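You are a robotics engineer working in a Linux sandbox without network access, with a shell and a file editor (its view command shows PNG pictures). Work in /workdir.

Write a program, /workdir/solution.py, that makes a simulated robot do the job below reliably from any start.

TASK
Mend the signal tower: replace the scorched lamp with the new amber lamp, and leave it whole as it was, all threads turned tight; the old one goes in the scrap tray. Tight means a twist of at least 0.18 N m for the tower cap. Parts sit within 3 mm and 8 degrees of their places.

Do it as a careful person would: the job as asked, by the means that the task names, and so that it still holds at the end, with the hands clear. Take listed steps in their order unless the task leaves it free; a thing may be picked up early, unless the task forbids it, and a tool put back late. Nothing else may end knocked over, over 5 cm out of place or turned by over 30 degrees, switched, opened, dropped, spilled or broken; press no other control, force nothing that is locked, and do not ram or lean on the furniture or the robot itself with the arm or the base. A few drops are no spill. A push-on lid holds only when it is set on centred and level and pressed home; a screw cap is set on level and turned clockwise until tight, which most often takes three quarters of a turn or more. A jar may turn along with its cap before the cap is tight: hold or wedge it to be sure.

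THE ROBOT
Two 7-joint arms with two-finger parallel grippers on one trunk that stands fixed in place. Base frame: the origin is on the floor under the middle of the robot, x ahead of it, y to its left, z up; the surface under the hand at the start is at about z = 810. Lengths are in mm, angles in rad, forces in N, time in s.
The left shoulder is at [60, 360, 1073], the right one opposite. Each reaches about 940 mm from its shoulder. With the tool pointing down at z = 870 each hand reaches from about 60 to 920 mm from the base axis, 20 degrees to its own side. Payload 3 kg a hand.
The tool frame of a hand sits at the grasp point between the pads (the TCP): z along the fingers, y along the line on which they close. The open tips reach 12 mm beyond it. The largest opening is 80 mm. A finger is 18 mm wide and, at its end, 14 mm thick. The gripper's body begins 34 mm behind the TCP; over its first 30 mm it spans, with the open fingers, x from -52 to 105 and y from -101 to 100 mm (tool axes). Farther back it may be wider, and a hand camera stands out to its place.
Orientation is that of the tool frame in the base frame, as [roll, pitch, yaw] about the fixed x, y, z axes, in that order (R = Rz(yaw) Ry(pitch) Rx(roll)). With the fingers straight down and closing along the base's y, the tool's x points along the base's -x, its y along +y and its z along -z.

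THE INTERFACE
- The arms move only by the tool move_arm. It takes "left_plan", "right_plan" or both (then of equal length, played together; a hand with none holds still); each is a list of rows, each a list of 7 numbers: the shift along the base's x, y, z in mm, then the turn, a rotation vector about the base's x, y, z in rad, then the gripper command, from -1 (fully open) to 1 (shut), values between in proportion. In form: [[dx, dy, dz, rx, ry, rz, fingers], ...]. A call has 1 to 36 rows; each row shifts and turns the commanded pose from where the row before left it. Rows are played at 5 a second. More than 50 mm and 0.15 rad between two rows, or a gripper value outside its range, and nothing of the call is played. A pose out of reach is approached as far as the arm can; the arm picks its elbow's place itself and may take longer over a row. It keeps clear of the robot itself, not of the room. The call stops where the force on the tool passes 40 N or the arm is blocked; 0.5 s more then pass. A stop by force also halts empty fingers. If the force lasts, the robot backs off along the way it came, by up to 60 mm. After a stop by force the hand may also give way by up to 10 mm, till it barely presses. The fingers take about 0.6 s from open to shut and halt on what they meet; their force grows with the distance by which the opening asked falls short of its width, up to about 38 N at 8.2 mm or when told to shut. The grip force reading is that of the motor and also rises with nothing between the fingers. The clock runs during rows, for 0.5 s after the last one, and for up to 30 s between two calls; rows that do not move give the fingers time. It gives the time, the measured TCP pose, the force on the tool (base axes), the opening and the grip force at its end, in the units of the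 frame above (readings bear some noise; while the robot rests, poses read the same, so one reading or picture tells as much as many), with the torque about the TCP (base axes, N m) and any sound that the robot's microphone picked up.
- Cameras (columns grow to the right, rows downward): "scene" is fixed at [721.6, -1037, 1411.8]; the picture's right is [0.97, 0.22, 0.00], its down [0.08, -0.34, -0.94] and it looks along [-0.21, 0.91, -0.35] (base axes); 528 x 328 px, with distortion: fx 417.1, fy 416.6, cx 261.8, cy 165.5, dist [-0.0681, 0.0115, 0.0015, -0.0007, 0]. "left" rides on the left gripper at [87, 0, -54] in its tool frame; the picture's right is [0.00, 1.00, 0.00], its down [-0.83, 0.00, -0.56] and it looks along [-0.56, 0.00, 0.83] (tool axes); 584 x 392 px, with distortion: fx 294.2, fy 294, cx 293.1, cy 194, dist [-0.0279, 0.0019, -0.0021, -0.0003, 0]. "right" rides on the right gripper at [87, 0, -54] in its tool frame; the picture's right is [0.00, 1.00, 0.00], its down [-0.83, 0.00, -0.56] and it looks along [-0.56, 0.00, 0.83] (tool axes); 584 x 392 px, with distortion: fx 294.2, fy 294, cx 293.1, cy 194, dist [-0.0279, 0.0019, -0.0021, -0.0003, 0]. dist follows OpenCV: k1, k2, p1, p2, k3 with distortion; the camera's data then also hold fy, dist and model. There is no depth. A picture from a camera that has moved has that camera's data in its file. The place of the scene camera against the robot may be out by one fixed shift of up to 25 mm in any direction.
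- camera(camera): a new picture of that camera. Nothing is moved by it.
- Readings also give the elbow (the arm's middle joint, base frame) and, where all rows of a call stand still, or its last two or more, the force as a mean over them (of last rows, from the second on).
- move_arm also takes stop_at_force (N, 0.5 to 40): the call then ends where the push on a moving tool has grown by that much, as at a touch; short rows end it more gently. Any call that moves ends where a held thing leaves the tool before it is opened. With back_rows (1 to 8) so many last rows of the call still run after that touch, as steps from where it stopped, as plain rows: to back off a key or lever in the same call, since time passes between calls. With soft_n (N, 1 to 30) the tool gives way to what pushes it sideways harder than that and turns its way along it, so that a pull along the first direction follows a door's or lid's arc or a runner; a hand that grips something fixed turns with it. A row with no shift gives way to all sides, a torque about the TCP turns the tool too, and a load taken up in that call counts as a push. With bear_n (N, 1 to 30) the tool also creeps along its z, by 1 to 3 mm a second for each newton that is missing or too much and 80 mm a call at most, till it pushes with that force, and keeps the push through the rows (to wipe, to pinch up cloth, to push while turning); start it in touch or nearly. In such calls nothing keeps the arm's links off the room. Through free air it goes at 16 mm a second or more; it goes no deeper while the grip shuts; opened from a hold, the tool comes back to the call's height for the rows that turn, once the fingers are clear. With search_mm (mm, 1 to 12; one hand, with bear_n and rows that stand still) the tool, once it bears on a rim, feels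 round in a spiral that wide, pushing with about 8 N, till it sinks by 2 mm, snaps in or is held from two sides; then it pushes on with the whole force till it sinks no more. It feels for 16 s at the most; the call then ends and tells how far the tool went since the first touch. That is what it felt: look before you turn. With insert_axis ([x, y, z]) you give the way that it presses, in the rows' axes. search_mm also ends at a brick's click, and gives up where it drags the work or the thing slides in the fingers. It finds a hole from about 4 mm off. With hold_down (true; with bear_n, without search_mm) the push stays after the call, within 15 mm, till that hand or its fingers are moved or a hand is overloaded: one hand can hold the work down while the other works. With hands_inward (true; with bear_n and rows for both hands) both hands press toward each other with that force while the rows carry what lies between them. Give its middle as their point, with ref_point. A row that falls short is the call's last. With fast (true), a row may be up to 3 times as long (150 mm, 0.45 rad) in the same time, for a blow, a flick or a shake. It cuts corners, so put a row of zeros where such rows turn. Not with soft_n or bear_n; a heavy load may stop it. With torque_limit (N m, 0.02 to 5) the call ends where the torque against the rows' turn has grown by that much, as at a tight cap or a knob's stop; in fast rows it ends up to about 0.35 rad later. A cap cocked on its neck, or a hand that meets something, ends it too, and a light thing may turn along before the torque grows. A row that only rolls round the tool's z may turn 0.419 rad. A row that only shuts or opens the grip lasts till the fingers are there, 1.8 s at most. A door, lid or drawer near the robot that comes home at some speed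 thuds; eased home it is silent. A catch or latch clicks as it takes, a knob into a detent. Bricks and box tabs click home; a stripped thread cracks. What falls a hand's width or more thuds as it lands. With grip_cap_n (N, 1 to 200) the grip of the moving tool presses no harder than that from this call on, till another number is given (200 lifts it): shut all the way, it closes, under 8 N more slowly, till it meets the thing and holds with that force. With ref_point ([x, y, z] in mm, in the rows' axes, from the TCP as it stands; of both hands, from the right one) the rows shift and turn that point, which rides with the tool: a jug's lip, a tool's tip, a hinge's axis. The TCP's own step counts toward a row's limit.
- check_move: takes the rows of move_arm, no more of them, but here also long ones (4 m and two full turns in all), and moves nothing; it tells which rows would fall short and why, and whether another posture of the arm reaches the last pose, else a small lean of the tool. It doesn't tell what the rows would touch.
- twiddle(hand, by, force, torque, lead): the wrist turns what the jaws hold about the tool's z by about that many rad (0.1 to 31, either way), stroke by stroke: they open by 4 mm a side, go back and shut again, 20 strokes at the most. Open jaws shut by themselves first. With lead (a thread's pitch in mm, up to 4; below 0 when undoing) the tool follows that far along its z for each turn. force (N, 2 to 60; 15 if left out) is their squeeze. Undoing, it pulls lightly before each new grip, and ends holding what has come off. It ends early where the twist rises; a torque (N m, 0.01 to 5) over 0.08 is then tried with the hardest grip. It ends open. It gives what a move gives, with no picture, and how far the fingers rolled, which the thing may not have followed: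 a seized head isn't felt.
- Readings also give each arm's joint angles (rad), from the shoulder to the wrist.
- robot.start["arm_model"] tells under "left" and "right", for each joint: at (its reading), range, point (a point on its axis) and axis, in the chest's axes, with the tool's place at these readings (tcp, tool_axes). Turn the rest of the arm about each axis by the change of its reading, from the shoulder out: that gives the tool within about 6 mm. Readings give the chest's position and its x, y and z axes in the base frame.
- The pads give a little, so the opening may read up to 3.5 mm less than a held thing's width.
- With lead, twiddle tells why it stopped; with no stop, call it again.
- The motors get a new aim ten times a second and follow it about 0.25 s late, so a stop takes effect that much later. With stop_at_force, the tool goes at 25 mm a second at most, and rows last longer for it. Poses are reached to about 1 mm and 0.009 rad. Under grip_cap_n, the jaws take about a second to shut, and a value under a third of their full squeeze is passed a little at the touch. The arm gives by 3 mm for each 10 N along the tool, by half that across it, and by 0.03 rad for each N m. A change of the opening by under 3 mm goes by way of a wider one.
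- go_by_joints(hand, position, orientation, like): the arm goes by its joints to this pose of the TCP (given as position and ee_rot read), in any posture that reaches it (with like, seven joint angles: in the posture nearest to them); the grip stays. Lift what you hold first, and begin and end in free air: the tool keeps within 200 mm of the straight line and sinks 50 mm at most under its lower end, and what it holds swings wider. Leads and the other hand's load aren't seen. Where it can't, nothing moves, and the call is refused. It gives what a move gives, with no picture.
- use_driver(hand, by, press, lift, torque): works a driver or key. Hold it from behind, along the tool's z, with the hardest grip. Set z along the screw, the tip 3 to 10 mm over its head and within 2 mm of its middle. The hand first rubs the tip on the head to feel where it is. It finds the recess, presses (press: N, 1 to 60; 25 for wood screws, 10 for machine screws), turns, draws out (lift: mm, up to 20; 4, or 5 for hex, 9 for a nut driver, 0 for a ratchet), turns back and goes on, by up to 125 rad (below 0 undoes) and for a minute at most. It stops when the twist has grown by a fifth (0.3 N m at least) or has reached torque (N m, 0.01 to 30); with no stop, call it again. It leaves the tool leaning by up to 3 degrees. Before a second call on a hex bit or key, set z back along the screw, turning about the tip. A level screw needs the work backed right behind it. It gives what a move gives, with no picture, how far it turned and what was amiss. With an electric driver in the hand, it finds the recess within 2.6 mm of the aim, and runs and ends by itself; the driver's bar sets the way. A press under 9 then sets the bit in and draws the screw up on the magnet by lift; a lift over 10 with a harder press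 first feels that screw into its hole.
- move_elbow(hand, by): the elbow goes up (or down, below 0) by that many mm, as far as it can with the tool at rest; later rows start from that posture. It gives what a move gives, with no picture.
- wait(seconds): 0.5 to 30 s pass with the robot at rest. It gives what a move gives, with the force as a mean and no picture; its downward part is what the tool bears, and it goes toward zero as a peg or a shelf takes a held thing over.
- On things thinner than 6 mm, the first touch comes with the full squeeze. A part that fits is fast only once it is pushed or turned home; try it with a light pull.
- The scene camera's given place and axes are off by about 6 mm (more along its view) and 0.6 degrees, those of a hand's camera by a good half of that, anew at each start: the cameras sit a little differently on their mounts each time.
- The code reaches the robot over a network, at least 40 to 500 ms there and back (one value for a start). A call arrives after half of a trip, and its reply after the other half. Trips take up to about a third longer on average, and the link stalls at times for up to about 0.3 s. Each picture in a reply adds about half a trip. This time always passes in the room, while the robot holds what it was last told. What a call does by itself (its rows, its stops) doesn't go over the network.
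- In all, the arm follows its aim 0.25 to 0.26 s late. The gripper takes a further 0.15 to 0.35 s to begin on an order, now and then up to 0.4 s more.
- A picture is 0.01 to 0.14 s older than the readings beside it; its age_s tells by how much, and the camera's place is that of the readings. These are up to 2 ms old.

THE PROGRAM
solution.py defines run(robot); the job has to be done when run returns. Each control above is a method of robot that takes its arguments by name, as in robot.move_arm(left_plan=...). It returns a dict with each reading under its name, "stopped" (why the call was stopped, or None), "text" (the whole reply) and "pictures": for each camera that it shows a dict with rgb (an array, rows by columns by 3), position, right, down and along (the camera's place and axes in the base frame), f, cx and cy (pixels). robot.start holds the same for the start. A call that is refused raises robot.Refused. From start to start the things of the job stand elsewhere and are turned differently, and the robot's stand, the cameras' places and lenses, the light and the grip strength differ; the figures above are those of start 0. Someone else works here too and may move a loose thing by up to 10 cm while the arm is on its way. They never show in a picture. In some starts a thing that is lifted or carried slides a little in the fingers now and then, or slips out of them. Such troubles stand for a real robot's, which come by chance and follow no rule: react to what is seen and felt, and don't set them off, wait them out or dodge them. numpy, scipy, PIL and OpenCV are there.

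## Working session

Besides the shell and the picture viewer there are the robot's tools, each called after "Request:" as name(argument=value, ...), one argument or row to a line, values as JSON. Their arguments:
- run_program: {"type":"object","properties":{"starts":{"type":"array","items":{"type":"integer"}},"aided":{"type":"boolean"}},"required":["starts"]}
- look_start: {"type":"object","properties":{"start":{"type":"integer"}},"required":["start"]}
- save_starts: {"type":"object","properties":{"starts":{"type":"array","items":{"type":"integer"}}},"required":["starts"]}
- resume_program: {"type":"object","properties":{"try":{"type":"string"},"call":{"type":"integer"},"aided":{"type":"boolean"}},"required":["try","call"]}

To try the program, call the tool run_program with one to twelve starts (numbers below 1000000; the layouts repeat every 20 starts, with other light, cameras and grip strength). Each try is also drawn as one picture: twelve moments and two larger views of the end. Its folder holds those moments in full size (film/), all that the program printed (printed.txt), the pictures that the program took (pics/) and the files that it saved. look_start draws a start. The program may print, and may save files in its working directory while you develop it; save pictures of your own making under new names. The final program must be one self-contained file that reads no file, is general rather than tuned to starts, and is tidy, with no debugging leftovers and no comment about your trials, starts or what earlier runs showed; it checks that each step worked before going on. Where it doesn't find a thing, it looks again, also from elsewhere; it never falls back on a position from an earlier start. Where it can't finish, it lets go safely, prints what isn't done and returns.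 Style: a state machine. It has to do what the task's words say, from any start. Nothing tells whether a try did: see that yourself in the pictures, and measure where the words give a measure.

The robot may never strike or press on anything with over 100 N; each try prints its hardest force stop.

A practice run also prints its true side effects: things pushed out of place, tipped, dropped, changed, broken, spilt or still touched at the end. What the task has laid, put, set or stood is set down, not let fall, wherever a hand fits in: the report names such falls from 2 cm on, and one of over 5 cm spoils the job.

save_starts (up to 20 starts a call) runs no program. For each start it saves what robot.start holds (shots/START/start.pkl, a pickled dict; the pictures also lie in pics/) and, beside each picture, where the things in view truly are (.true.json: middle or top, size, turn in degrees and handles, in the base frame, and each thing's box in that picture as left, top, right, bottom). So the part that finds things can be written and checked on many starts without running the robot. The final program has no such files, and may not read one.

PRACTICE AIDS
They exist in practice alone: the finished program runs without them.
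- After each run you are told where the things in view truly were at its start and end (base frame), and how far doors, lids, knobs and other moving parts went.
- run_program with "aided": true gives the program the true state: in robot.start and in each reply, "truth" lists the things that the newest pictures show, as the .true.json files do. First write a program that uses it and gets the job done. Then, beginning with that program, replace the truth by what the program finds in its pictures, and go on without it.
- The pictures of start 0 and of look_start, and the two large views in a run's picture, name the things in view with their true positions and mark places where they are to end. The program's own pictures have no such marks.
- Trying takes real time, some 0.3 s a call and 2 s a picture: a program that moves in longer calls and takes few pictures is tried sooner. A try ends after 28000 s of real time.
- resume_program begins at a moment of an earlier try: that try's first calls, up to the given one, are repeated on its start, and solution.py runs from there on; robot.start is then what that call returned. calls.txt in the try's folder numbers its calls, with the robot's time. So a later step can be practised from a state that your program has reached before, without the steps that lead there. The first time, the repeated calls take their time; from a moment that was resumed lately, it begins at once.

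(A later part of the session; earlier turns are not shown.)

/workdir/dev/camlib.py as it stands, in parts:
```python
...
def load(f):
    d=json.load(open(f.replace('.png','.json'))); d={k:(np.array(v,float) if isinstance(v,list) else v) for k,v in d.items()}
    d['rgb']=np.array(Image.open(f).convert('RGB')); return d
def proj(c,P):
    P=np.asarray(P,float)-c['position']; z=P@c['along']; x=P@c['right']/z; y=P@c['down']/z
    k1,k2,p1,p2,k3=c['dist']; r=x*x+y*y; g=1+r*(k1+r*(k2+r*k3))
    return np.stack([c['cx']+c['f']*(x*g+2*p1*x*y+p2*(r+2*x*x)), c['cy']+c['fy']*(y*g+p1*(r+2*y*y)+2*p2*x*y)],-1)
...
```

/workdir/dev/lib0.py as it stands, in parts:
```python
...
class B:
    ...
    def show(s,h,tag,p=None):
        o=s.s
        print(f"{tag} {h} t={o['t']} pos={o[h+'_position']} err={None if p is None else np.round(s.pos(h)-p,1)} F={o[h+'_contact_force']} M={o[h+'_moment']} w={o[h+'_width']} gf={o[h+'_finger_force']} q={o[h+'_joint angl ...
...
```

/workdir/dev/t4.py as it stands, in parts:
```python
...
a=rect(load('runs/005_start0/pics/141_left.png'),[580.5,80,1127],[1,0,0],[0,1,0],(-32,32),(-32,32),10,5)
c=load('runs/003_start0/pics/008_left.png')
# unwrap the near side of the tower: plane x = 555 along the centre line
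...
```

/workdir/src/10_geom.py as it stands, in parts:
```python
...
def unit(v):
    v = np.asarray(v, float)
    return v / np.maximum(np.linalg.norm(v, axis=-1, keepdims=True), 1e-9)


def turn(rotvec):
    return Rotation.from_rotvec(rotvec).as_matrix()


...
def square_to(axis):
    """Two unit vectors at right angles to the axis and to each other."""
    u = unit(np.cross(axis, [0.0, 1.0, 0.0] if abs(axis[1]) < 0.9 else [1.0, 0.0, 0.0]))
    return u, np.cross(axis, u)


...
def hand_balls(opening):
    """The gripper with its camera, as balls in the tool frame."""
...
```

View /workdir/dev/m.png

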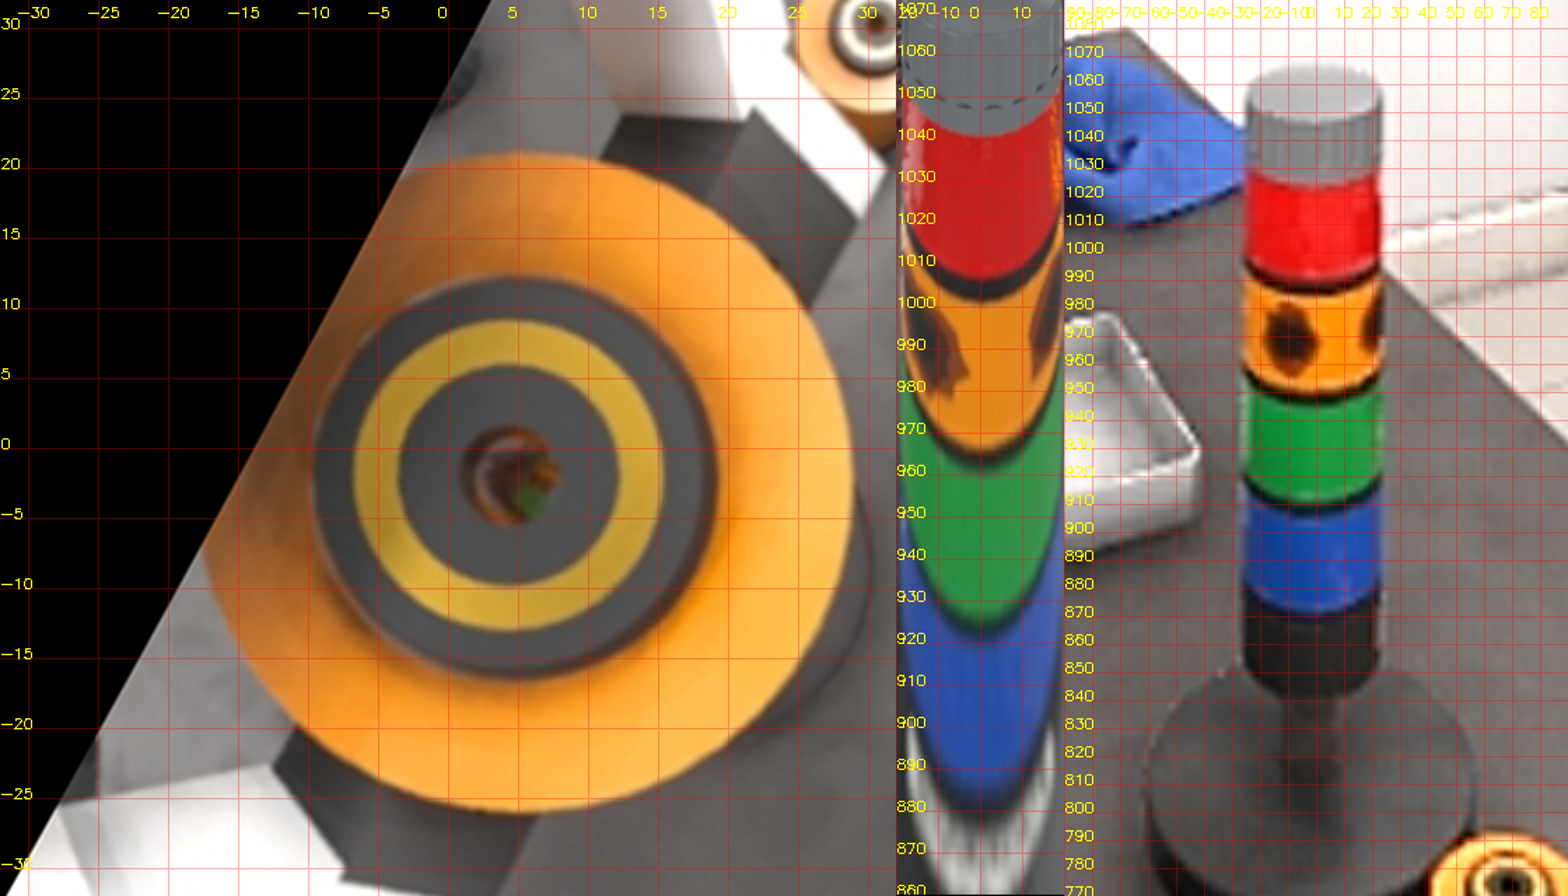

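```bash
cd /workdir; cat > src/00_head.py <<'E'
"""Mend the signal tower: swap the scorched lamp for the new amber one and screw the cap back on."""

from dataclasses import dataclass

import cv2
import numpy as np
from scipy import ndimage
from scipy.optimize import least_squares
from scipy.spatial.transform import Rotation

# Sizes of the things, in mm.
RADIUS = 25.0                # lamps and cap
LAMP_BODY = 38.0             # a lamp without its spigot: the pitch of the stack
SPIGOT_RADIUS, SPIGOT_HEIGHT = 14.0, 5.0
CAP_HEIGHT = 24.0
LAMP_COUNT = 4
STACK_FOOT = 85.0            # the lowest lamp's foot above the desk
FOOT_RADIUS, FOOT_HEIGHT = 60.0, 15.0
ROD_RADIUS, ROD_TOP = 3.0, 253.5
THREAD_PITCH = 1.0
TRAY_HALF = np.array([65.0, 55.0])
TRAY_HEIGHT, TRAY_FLOOR = 30.0, 4.0
NOMINAL_DESK = 810.0

JOINT_MARGIN = 0.1
HANDS = ("left", "right")


E
cat > src/20_vision.py <<'E'


# ---------------------------------------------------------------- pictures

HUES = {"red": (0, 14), "amber": (33, 17), "green": (135, 35), "blue": (222, 22)}


class View:
    """A picture and its camera; `mount` corrects the given place (3 shifts, 3 turns, in camera axes)."""

    def __init__(self, picture, mount):
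        self.rgb = np.asarray(picture["rgb"], np.uint8)
        self.given = np.array(picture["position"], float)
        axes = np.column_stack([picture["right"], picture["down"], picture["along"]])
        self.given_axes = Rotation.from_matrix(axes).as_matrix()
        self.focal = np.array([picture["f"], picture.get("fy", picture["f"])])
        self.centre = np.array([picture["cx"], picture["cy"]])
        self.dist = np.array(picture.get("dist", np.zeros(5)), float)
        self.mount = mount
        soft = cv2.GaussianBlur(self.rgb.astype(np.float32), (0, 0), 0.7)
        self.grey = soft.mean(2)
        self.vivid = 2 * soft.max(2) - soft.min(2)
        self.hsv = cv2.cvtColor(soft, cv2.COLOR_RGB2HSV)
        self.hidden = np.zeros(self.grey.shape, np.uint8)

    @property
    def eye(self):
        return self.given + self.given_axes @ self.mount[:3]

    @property
    def axes(self):
        return self.given_axes @ turn(self.mount[3:])

    def project(self, points):
        """Pixels of points; those far outside the field of view land far outside the picture."""
        local = (points - self.eye) @ self.axes
        depth = np.maximum(local[..., 2], 1e-3)
        x, y = np.clip(local[..., 0] / depth, -1.8, 1.8), np.clip(local[..., 1] / depth, -1.3, 1.3)
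        k1, k2, p1, p2, k3 = self.dist
        r = x * x + y * y
        gain = 1 + r * (k1 + r * (k2 + r * k3))
        bent = np.stack([x * gain + 2 * p1 * x * y + p2 * (r + 2 * x * x),
                         y * gain + 2 * p2 * x * y + p1 * (r + 2 * y * y)], -1)
        return bent * self.focal + self.centre

    def on_level(self, pixel, z):
        """Where the ray through a pixel meets the level z."""
        flat = (np.array(pixel, float) - self.centre) / self.focal
        x, y = cv2.undistortPoints(flat.reshape(1, 1, 2), np.eye(3), self.dist).ravel()
        ray = self.axes @ [x, y, 1.0]
        return self.eye + ray * (z - self.eye[2]) / min(ray[2], -1e-3)

    @staticmethod
    def read(image, pixels):
        return ndimage.map_coordinates(image, [pixels[..., 1], pixels[..., 0]], np.float32, order=1, mode="nearest")

    def shows(self, pixels):
        rows, columns = self.grey.shape
        inside = (pixels > 2).all(-1) & (pixels[..., 0] < columns - 3) & (pixels[..., 1] < rows - 3)
        return inside & (self.read(self.hidden, pixels) == 0)

    def cover(self, balls):
        """Mask of the pixels behind which the balls lie."""
        mask = np.zeros(self.grey.shape, np.uint8)
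        angle = np.linspace(0, 2 * np.pi, 12, endpoint=False)[:, None]
        for *centre, radius in balls:
            sight = centre - self.eye
            reach = np.linalg.norm(sight)
            if reach > 1.3 * radius and sight @ self.axes[:, 2] > 0.35 * reach:
                u, v = square_to(sight / reach)
                rim = centre + 1.04 * radius / np.sqrt(1 - (radius / reach) ** 2) * (np.cos(angle) * u + np.sin(angle) * v)
                cv2.fillConvexPoly(mask, np.round(self.project(rim)).astype(np.int32), 1)
        return mask

    def coloured(self, colour=None):
        """Mask of the pixels with a lamp's colour (any strong colour if none is named)."""
        hue, saturation, value = np.moveaxis(self.hsv, 2, 0)
        mask = (saturation > 0.42) & (saturation * value > 28)
        if colour:
            middle, spread = HUES[colour]
            mask &= np.abs((hue - middle + 180) % 360 - 180) < spread
        return mask.astype(np.uint8)


# A ring edge: radius, height, the part of it that shows, and where its brighter side lies (outward, upward).
# "near" shows where the wall under it faces the camera, "far" where that wall doesn't, "face" all round.
LAMP_WALL = [(RADIUS, 4.0, "near", (0, 1))]
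LAMP_TOP = [(RADIUS, LAMP_BODY, "far", (-1, 0)),
            (SPIGOT_RADIUS, LAMP_BODY, "near", (1, 0)),
            (SPIGOT_RADIUS, LAMP_BODY + SPIGOT_HEIGHT, "far", (1, 0)),
            (11.0, LAMP_BODY + SPIGOT_HEIGHT, "face", (-1, 0)),
            (8.0, LAMP_BODY + SPIGOT_HEIGHT, "face", (1, 0))]
LAMP_JOINT = [(RADIUS, LAMP_BODY, "near", (0, -1))]
CAP_TOP = [(RADIUS, CAP_HEIGHT, "face", (-1, 0))]


class Round:
    """The edges of a round thing: its rings, and the outline of its walls between pairs of heights."""

    def __init__(self, rings, walls=()):
        self.rings, self.walls = rings, walls

    def edges(self, foot, axis, eye):
        """Points, tangents, directions to the brighter side and visibility, for a batch of poses."""
        sight = eye - foot
        height = (sight * axis).sum(-1, keepdims=True)
        across = sight - height * axis
        reach = np.linalg.norm(across, axis=-1, keepdims=True)
        toward, axis, foot = unit(across)[:, None], axis[:, None], foot[:, None]
        side = np.cross(axis, toward)
        found = []
        for radius, z, part, (outward, upward) in self.rings:
            angle = np.linspace(0, 2 * np.pi, int(1.6 * radius), endpoint=False)[:, None]
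            radial = np.cos(angle) * toward + np.sin(angle) * side
            facing = reach * np.cos(angle.T) > radius
            shown = {"near": facing, "far": ~facing, "face": facing | True}[part]
            if part != "near" or radius < RADIUS:
                shown = shown & (height > z)
            found.append((foot + z * axis + radius * radial, np.cross(axis, radial),
                          outward * radial + upward * axis, shown))
        cos = np.minimum(RADIUS / np.maximum(reach, 1e-6), 1)[:, None]
        for low, high in self.walls:
            z = np.arange(low, high, 4.0)[:, None]
            for sign in (-1, 1):
                radial = cos * toward + sign * np.sqrt(1 - cos * cos) * side
                points = foot + z * axis + RADIUS * radial
                found.append((points, axis + 0 * points, -radial + 0 * points, (reach > 1.6 * RADIUS) & (z.T > 0)))
        return [np.concatenate(column, 1) for column in zip(*found)]


def stack_shape(lamps, capped):
    """The edges of a stack of lamps, with heights counted from the lowest lamp's foot."""
    def raised(rings, level):
        return [(r, z + level * LAMP_BODY, part, bright) for r, z, part, bright in rings]

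    rings = [ring for level in range(lamps) for ring in raised(LAMP_WALL, level)]
    rings += [ring for level in range(lamps - (not capped)) for ring in raised(LAMP_JOINT, level)]
    rings += raised(CAP_TOP, lamps) if capped else raised(LAMP_TOP, lamps - 1)
    return Round(rings, [(level * LAMP_BODY + 8, (level + 1) * LAMP_BODY - 2) for level in range(lamps)])


LAMP = stack_shape(1, False)
CAP = Round(CAP_TOP)


def edge_pixels(view, shape, foot, axis):
    """Pixels of a shape's edges, their normals toward the brighter side, and which of them show."""
    points, along, bright, shown = shape.edges(np.atleast_2d(foot), np.atleast_2d(axis), view.eye)
    pixels = view.project(points)
    normal = unit(view.project(points + 0.2 * along) - pixels)[..., ::-1] * [1, -1]
    normal *= np.sign(((view.project(points + 0.2 * bright) - pixels) * normal).sum(-1, keepdims=True))
    return pixels, normal, shown & view.shows(pixels)


def edge_support(view, shape, foot, axis, step=1.5):
    """For a batch of poses: the share of the edges that the picture bears out, and how many show."""
    pixels, normal, shown = edge_pixels(view, shape, foot, axis)
    dark, bright = view.read(view.vivid, pixels - step * normal), view.read(view.vivid, pixels + step * normal)
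    contrast = np.clip((bright - dark) / (bright + dark + 30) / 0.15, -0.5, 1)
    return (contrast * shown).sum(1) / np.maximum(shown.sum(1), 12), shown.sum(1)


def trace_edges(view, shape, foot, axis, reach):
    """Seek each edge along its normal: pixels found, normals, which were found, and how many were sought."""
    pixels, normal, shown = (a[0] for a in edge_pixels(view, shape, foot, axis))
    offsets = np.arange(-reach - 1, reach + 1.01, 0.5)
    profile = view.read(view.vivid, pixels[:, None] + offsets[:, None] * normal[:, None])
    rise = profile[:, 2:] - profile[:, :-2]
    offsets = offsets[1:-1]
    peak = (rise[:, 1:-1] >= rise[:, :-2]) & (rise[:, 1:-1] > rise[:, 2:])
    worth = np.where(peak, rise[:, 1:-1], 0) * np.exp(-0.5 * (offsets[1:-1] / (0.8 * reach)) ** 2)
    best, rows = worth.argmax(1) + 1, np.arange(len(pixels))
    before, top, after = rise[rows, best - 1], rise[rows, best], rise[rows, best + 1]
    shift = offsets[best] + 0.25 * (before - after) / np.minimum(before - 2 * top + after, -1e-6)
    found = shown & (worth.max(1) > 0) & (top > 2.5 + 0.02 * profile.mean(1))
    return pixels + shift[:, None] * normal, normal, found, shown.sum()


def fit_edges(views, shape, place, start, spread, reaches=(6, 4, 2.5, 2)):
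    """Fit the numbers that `place` turns into (foot, axis); `spread` is how far each may stray from zero.

    Returns them with the share of the visible edges that then lie within a pixel.
    """
    def misses(x):
        foot, axis = place(x)
        out = []
        for view, (pixels, normal, found, _) in zip(views, traces):
            points = shape.edges(foot[None], axis[None], view.eye)[0][0]
            out.append(((view.project(points) - pixels) * normal).sum(1)[found])
        return np.concatenate(out)

    x, spread = np.array(start, float), np.array(spread, float)
    for reach in reaches:
        traces = [trace_edges(view, shape, *place(x), reach) for view in views]
        x = least_squares(lambda v: np.concatenate([misses(v), 0.3 * v / spread]), x, x_scale=spread,
                          loss="cauchy", f_scale=0.25 * reach, max_nfev=15).x
    return x, (np.abs(misses(x)) < 1).sum() / max(sum(trace[3] for trace in traces), 20)
E
cat > dev/base.py <<'E'
import sys,json,pickle,glob,time,re; sys.path.insert(0,'/workdir/dev')
from PIL import Image
import camlib
for f in sorted(glob.glob('/workdir/src/[0-8]*.py')): exec(compile(open(f).read(),f,'exec'))
def draw(view,shape,foot,axis,sc=2,im=None):
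    if im is None: im=cv2.resize(view.rgb,None,fx=sc,fy=sc,interpolation=cv2.INTER_CUBIC)
    px,n,sh=edge_pixels(view,shape,np.array(foot,float),np.array(axis,float))
    for p in px[0][sh[0]]: cv2.circle(im,tuple(np.round((p+.5)*sc-.5).astype(int)),1,(0,255,255),-1)
    return im
E
cat > dev/t5.py <<'E'
exec(open('dev/base.py').read())
mount=np.zeros(6)
def V(f,w=80):
    v=View(camlib.load(f),mount)
    ax=v.given_axes; R=ax@np.array([[0,1,0],[-.8276,0,-.5613],[-.5613,0,.8276]]); p=v.given-R@[87,0,-54]
    b=hand_balls(w); b=b[b[:,2]>-35]; v.hidden=v.cover(np.column_stack([b[:,:3]@R.T+p,b[:,3]+1.5])); return v
vs=[V(f) for f in ['runs/003_start0/pics/000_left.png','runs/003_start0/pics/004_left.png','runs/003_start0/pics/008_left.png']]
def place(x):
    mount[:]=x[:6]; return np.array([580,80,895.]),UP
x,q=fit_edges(vs,stack_shape(4,True),place,np.zeros(6),[4,4,4,.007,.007,.007],(12,8,5,3,2,2)); print(x,q)
obs=[(v,4,True,[580,80,895.]) for v in vs]+[(V('runs/004_start0/pics/100_left.png'),4,False,[580,80,895.]),(V('runs/004_start0/pics/103_left.png'),4,False,[580,80,895.])]+[(V(f'runs/005_start0/pics/{n}_left.png'),3,False,[580,80,895.]) for n in (131,133,136)]
# joint fit of mount and ring sizes
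def shape(p,n,cap):
    global LAMP_WALL,LAMP_TOP,LAMP_JOINT,CAP_TOP
    LAMP_WALL=[(25.,p[0],'near',(0,1))]; LAMP_JOINT=[(25.,p[1],'near',(0,-1))]
    LAMP_TOP=[(25.,38,'far',(-1,0)),(p[2],38,'near',(1,0)),(p[2],43,'far',(1,0)),(p[3],43,'face',(-1,0)),(p[4],43,'face',(1,0))]; CAP_TOP=[(25.,p[5],'face',(-1,0))]
    return stack_shape(n,cap)
p=np.r_[x,4,38,14.05,10.9,7.9,24,0,0,0,0]
for reach in (5,3,2,2):
    mount[:]=p[:6]
    tr=[trace_edges(v,shape(p[6:],n,c),np.array(f)+p[13:16],UP,reach) for v,n,c,f in obs]
    def res(p):
        mount[:]=p[:6]; o=[]
        for (v,n,c,f),(px,nn,fo,_) in zip(obs,tr):
            P=shape(p[6:],n,c).edges((np.array(f)+p[13:16])[None],UP[None],v.eye)[0][0]
            o.append((((v.project(P)-px)*nn).sum(1)-p[12])[fo])
        return np.concatenate(o)
    p=least_squares(res,p,loss='cauchy',f_scale=.25*reach,x_scale=[1]*3+[.003]*3+[1]*10,diff_step=None).x
    print(p.round(3),np.median(abs(res(p))))
ims=[draw(v,shape(p[6:],n,c),np.array(f)+p[13:16],UP)[:,250:900] for v,n,c,f in obs]
Image.fromarray(np.hstack([ims[2],ims[4],ims[7]])).save('dev/m.png')
E
python3 dev/t5.py
```

```text
[-1.12694997e+00  3.61565797e+00 -3.51702695e+00 -6.73522114e-03
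  5.59575773e-03  1.55014913e-03] 0.651685393258427Traceback (most recent call last):
  File "/workdir/dev/t5.py", line 28, in <module>
    p=least_squares(res,p,loss='cauchy',f_scale=.25*reach,x_scale=[1]*3+[.003]*3+[1]*10,diff_step=None).x
      ~~~~~~~~~~~~~^^^^^^^^^^^^^^^^^^^^^^^^^^^^^^^^^^^^^^^^^^^^^^^^^^^^^^^^^^^^^^^^^^^^^^^^^^^^^^^^^^^^
    return func(*args, **kwargs)
    result = trf(vector_fun.fun, vector_fun.jac, x0, f0, J0, lb, ub, ftol, xtol,
                 gtol, max_nfev, x_scale, loss_function, tr_solver,
                 tr_options.copy(), verbose, callback=callback_wrapped)
    return trf_no_bounds(
        fun, jac, x0, f0, J0, ftol, xtol, gtol, max_nfev, x_scale,
        loss_function, tr_solver, tr_options, verbose, callback=callback)
    f_new = fun(x_new)
    self._update_fun()
    ~~~~~~~~~~~~~~~~^^
    self.f = self.fun_wrapped(xp_copy(self.x))
             ~~~~~~~~~~~~~~~~^^^^^^^^^^^^^^^^^
    return np.atleast_1d(self.fun(x))
                         ~~~~~~~~^^^
    return self.f(x, *self.args, **self.kwargs)
           ~~~~~~^^^^^^^^^^^^^^^^^^^^^^^^^^^^^^
  File "/workdir/dev/t5.py", line 26, in res
    o.append((((v.project(P)-px)*nn).sum(1)-p[12])[fo])
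                ~~~~~~~~~~~~^~~
ValueError: operands could not be broadcast together with shapes (451,2) (449,2) 
```

```bash
cd /workdir; ls -la . src dev runs; cat src/00_head.py src/10_geom.py
```

```text
.:
total 36
drwxr-xr-x  8 agent agent 4096 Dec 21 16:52 .
drwxr-xr-x 22 root  root  4096 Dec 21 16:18 ..
drwxr-xr-x  2 agent agent 4096 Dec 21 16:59 dev
drwxr-xr-x  2 agent agent 4096 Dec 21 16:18 pics
drwxr-xr-x  8 agent agent 4096 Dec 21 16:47 runs
drwxr-xr-x 22 agent agent 4096 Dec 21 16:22 shots
-rw-r--r--  1 agent agent 3372 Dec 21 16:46 solution.py
drwxr-xr-x  2 agent agent 4096 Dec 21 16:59 src
drwxr-xr-x  3 agent agent 4096 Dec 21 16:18 start0

dev:
total 17100
drwxr-xr-x 2 agent agent    4096 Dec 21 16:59 .
drwxr-xr-x 8 agent agent    4096 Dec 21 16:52 ..
-rw-r--r-- 1 agent agent     528 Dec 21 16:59 base.py
-rw-r--r-- 1 agent agent    1722 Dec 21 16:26 camlib.py
-rw-r--r-- 1 agent agent 1093852 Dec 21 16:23 crop.png
-rw-r--r-- 1 agent agent     917 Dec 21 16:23 crop.py
-rw-r--r-- 1 agent agent     833 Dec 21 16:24 e1.py
-rw-r--r-- 1 agent agent     733 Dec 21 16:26 e2.py
-rw-r--r-- 1 agent agent    1418 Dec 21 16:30 e3.py
-rw-r--r-- 1 agent agent    1340 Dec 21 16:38 e4.py
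-rw-r--r-- 1 agent agent    1024 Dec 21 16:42 e5.py
-rw-r--r-- 1 agent agent     970 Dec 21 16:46 e6.py
-rw-r--r-- 1 agent agent    2402 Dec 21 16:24 lib0.py
-rw-r--r-- 1 agent agent  965520 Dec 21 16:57 m.png
-rw-r--r-- 1 agent agent 2641597 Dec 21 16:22 m_left0.png
-rw-r--r-- 1 agent agent 2685597 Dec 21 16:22 m_left1.png
-rw-r--r-- 1 agent agent 2741108 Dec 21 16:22 m_right0.png
-rw-r--r-- 1 agent agent 2717341 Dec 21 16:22 m_right1.png
-rw-r--r-- 1 agent agent 2269112 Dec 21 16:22 m_scene0.png
-rw-r--r-- 1 agent agent 2301029 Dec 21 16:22 m_scene1.png
-rw-r--r-- 1 agent agent     516 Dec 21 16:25 mont.py
-rwxr-xr-x 1 agent agent     162 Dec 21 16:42 pp.sh
-rw-r--r-- 1 agent agent     800 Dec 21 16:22 summ.py
-rw-r--r-- 1 agent agent    1936 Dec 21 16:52 t.py
-rw-r--r-- 1 agent agent     422 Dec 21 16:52 t2.py
-rw-r--r-- 1 agent agent    2052 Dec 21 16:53 t3.py
-rw-r--r-- 1 agent agent     686 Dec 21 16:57 t4.py
-rw-r--r-- 1 agent agent    2017 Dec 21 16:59 t5.py

runs:
total 32
drwxr-xr-x 8 agent agent 4096 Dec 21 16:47 .
drwxr-xr-x 8 agent agent 4096 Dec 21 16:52 ..
drwxr-xr-x 4 agent agent 4096 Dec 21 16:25 002_start0
drwxr-xr-x 4 agent agent 4096 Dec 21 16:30 003_start0
drwxr-xr-x 4 agent agent 4096 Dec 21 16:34 004_start0
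drwxr-xr-x 4 agent agent 4096 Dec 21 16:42 005_start0
drwxr-xr-x 4 agent agent 4096 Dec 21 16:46 006_start0
drwxr-xr-x 4 agent agent 4096 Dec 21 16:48 007_start0

src:
total 32
drwxr-xr-x 2 agent agent 4096 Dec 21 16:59 .
drwxr-xr-x 8 agent agent 4096 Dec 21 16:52 ..
-rw-r--r-- 1 agent agent  809 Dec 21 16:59 00_head.py
-rw-r--r-- 1 agent agent 6422 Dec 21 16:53 10_geom.py
-rw-r--r-- 1 agent agent 9996 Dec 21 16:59 20_vision.py
"""Mend the signal tower: swap the scorched lamp for the new amber one and screw the cap back on."""

from dataclasses import dataclass

import cv2
import numpy as np
from scipy import ndimage
from scipy.optimize import least_squares
from scipy.spatial.transform import Rotation

# Sizes of the things, in mm.
RADIUS = 25.0                # lamps and cap
LAMP_BODY = 38.0             # a lamp without its spigot: the pitch of the stack
SPIGOT_RADIUS, SPIGOT_HEIGHT = 14.0, 5.0
CAP_HEIGHT = 24.0
LAMP_COUNT = 4
STACK_FOOT = 85.0            # the lowest lamp's foot above the desk
FOOT_RADIUS, FOOT_HEIGHT = 60.0, 15.0
ROD_RADIUS, ROD_TOP = 3.0, 253.5
THREAD_PITCH = 1.0
TRAY_HALF = np.array([65.0, 55.0])
TRAY_HEIGHT, TRAY_FLOOR = 30.0, 4.0
NOMINAL_DESK = 810.0

JOINT_MARGIN = 0.1
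HANDS = ("left", "right")


# ---------------------------------------------------------------- geometry

UP = np.array([0.0, 0.0, 1.0])


def unit(v):
    v = np.asarray(v, float)
    return v / np.maximum(np.linalg.norm(v, axis=-1, keepdims=True), 1e-9)


def turn(rotvec):
    return Rotation.from_rotvec(rotvec).as_matrix()


def turn_between(a, b):
    """Rotation vector that takes orientation a to orientation b."""
    return Rotation.from_matrix(b @ np.swapaxes(a, -1, -2)).as_rotvec()


def square_to(axis):
    """Two unit vectors at right angles to the axis and to each other."""
    u = unit(np.cross(axis, [0.0, 1.0, 0.0] if abs(axis[1]) < 0.9 else [1.0, 0.0, 0.0]))
    return u, np.cross(axis, u)


def tool_frame(heading, tilt):
    """Tool with its jaws level and its camera toward `heading`, leaning away from it by `tilt` (degrees)."""
    h, t = np.broadcast_arrays(np.radians(heading), np.radians(tilt))
    x = np.stack([np.cos(t) * np.cos(h), np.cos(t) * np.sin(h), np.sin(t)], -1)
    z = np.stack([np.sin(t) * np.cos(h), np.sin(t) * np.sin(h), -np.cos(t)], -1)
    return np.stack([x, np.cross(z, x), z], -1)


def bar(a, b, radius):
    """A row of balls (x, y, z, radius) from a to b."""
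    a, b = np.asarray(a, float), np.asarray(b, float)
    n = int(np.ceil(np.linalg.norm(b - a) / max(0.7 * radius, 7.0))) + 1
    return np.column_stack([np.linspace(a, b, n), np.full(n, float(radius))])


def hand_balls(opening):
    """The gripper with its camera, as balls in the tool frame."""
    bars = [bar((0, -84, z), (0, 84, z), 21) for z in (-58, -86)]
    bars += [bar((x, -94, -44), (x, 94, -44), 8) for x in (-12, 12)]
    bars += [bar((-43, -6, z), (-43, 6, z), 11) for z in (-55, -67, -78)]
    bars += [bar((28, 0, -98), (80, 0, -74), 7), bar((89, -4, -68), (89, 4, -68), 19)]
    bars += [bar((0, -100, -112), (0, 100, -112), 12)]
    for side in (-1, 1):
        y = side * opening / 2
        bars += [bar((x, y + side * 7, 4), (x, y + side * 7, -4), 7) for x in (-3.5, 3.5)]
        bars += [bar((0, y + side * 11, -13), (0, y + side * 16, -30), 10)]
    return np.vstack(bars)


class Arm:
    """Kinematics of one arm for many postures at once, and the balls that cover its links."""

    def __init__(self, model, chest, chest_axes):
        axes = np.array(chest_axes, float)
        self.rest = np.array(model["at"])
        self.low, self.high = np.array(model["range"]).T
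        self.points = np.array(model["point"]) @ axes + chest
        self.axes = unit(np.array(model["axis"]) @ axes)
        self.tcp = np.array(model["tcp"]) @ axes + chest
        self.tool = Rotation.from_matrix((np.array(model["tool_axes"]) @ axes).T).as_matrix()
        self.shoulder = self.points[0]
        self.cross = np.array([np.cross(np.eye(3), a) for a in self.axes])
        outward = np.sign(self.shoulder[1])
        elbow, wrist, side = self.points[3], self.points[5], -outward * self.axes[5]
        fore = self.axes[4] * np.sign(self.axes[4] @ (wrist - elbow))
        y, z = outward * self.tool[:, 1], self.tool[:, 2]
        self.link_balls = {
            2: bar(self.shoulder, self.points[2], 62),
            3: np.vstack([bar(elbow - 55 * self.axes[3], elbow + 55 * self.axes[3], 60),
                          bar(elbow, wrist - 290 * fore, 60)]),
            4: np.vstack([bar(wrist - 290 * fore, wrist - 215 * fore + 10 * side, 58),
                          bar(wrist - 190 * fore + 40 * side, wrist - 130 * fore + 75 * side, 38),
                          bar(wrist - 130 * fore + 80 * side, wrist - 40 * fore + 88 * side, 36),
                          bar(wrist + 40 * side, wrist + 78 * side, 53)]),
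            5: np.vstack([bar(wrist - 5 * side, wrist + 10 * side, 51),
                          bar(self.tcp - 250 * z, self.tcp - 190 * z, 47),
                          bar(wrist, self.tcp - 215 * z, 46)]),
            6: np.vstack([bar(self.tcp - 170 * z, self.tcp - 135 * z, 46),
                          bar(self.tcp - 135 * z + 35 * y, self.tcp - 133 * z + 66 * y, 25)]),
        }

    def links(self, q):
        """Rotation and shift of each link from where it stands at the rest readings."""
        angle = np.atleast_2d(q) - self.rest
        rot, shift, out = np.eye(3), np.zeros(3), []
        for j, k in enumerate(self.cross):
            a = angle[:, j, None, None]
            step = np.eye(3) + np.sin(a) * k + (1 - np.cos(a)) * (k @ k)
            shift = shift + (rot @ (self.points[j] - step @ self.points[j])[..., None])[..., 0]
            rot = rot @ step
            out.append((rot, shift))
        return out

    def pose(self, q):
        rot, shift = self.links(q)[6]
        return rot @ self.tcp + shift, rot @ self.tool

    def solve(self, position, orientation, seed, rounds=40):
        """Postures near the seeds that reach the poses, and which of them do."""
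        q = np.array(np.atleast_2d(seed), float)
        for i in range(rounds + 1):
            links = self.links(q)
            tcp = links[6][0] @ self.tcp + links[6][1]
            miss = np.hstack([(position - tcp) / 300, turn_between(links[6][0] @ self.tool, orientation)])
            size = np.linalg.norm(miss, axis=1)
            if i == rounds or size.max() < 5e-4:
                return q, size < 3e-3
            axes = np.stack([r @ a for (r, _), a in zip(links, self.axes)], 1)
            points = np.stack([r @ p + s for (r, s), p in zip(links, self.points)], 1)
            jac = np.concatenate([np.cross(axes, tcp[:, None] - points) / 300, axes], 2)
            miss *= np.minimum(1, 0.5 / np.maximum(size, 1e-9))[:, None]
            normal = np.swapaxes(jac, 1, 2) @ jac + 2e-3 * np.eye(6)
            step = (jac @ np.linalg.solve(normal, miss[..., None]))[..., 0]
            q = np.clip(q + step, self.low + JOINT_MARGIN, self.high - JOINT_MARGIN)

    def balls(self, q, in_tool):
        """Centres and radii of the arm's balls and of `in_tool`, and which belong to the wrist or the hand."""
        links = self.links(q)
        groups = list(self.link_balls.items())
        groups.append((6, np.column_stack([in_tool[:, :3] @ self.tool.T + self.tcp, in_tool[:, 3]])))
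        centres = [b[:, :3] @ np.swapaxes(links[j][0], 1, 2) + links[j][1][:, None] for j, b in groups]
        radii = np.concatenate([b[:, 3] for _, b in groups])
        outer = np.concatenate([np.full(len(b), j >= 4) for j, b in groups])
        return np.concatenate(centres, 1), radii, outer
```

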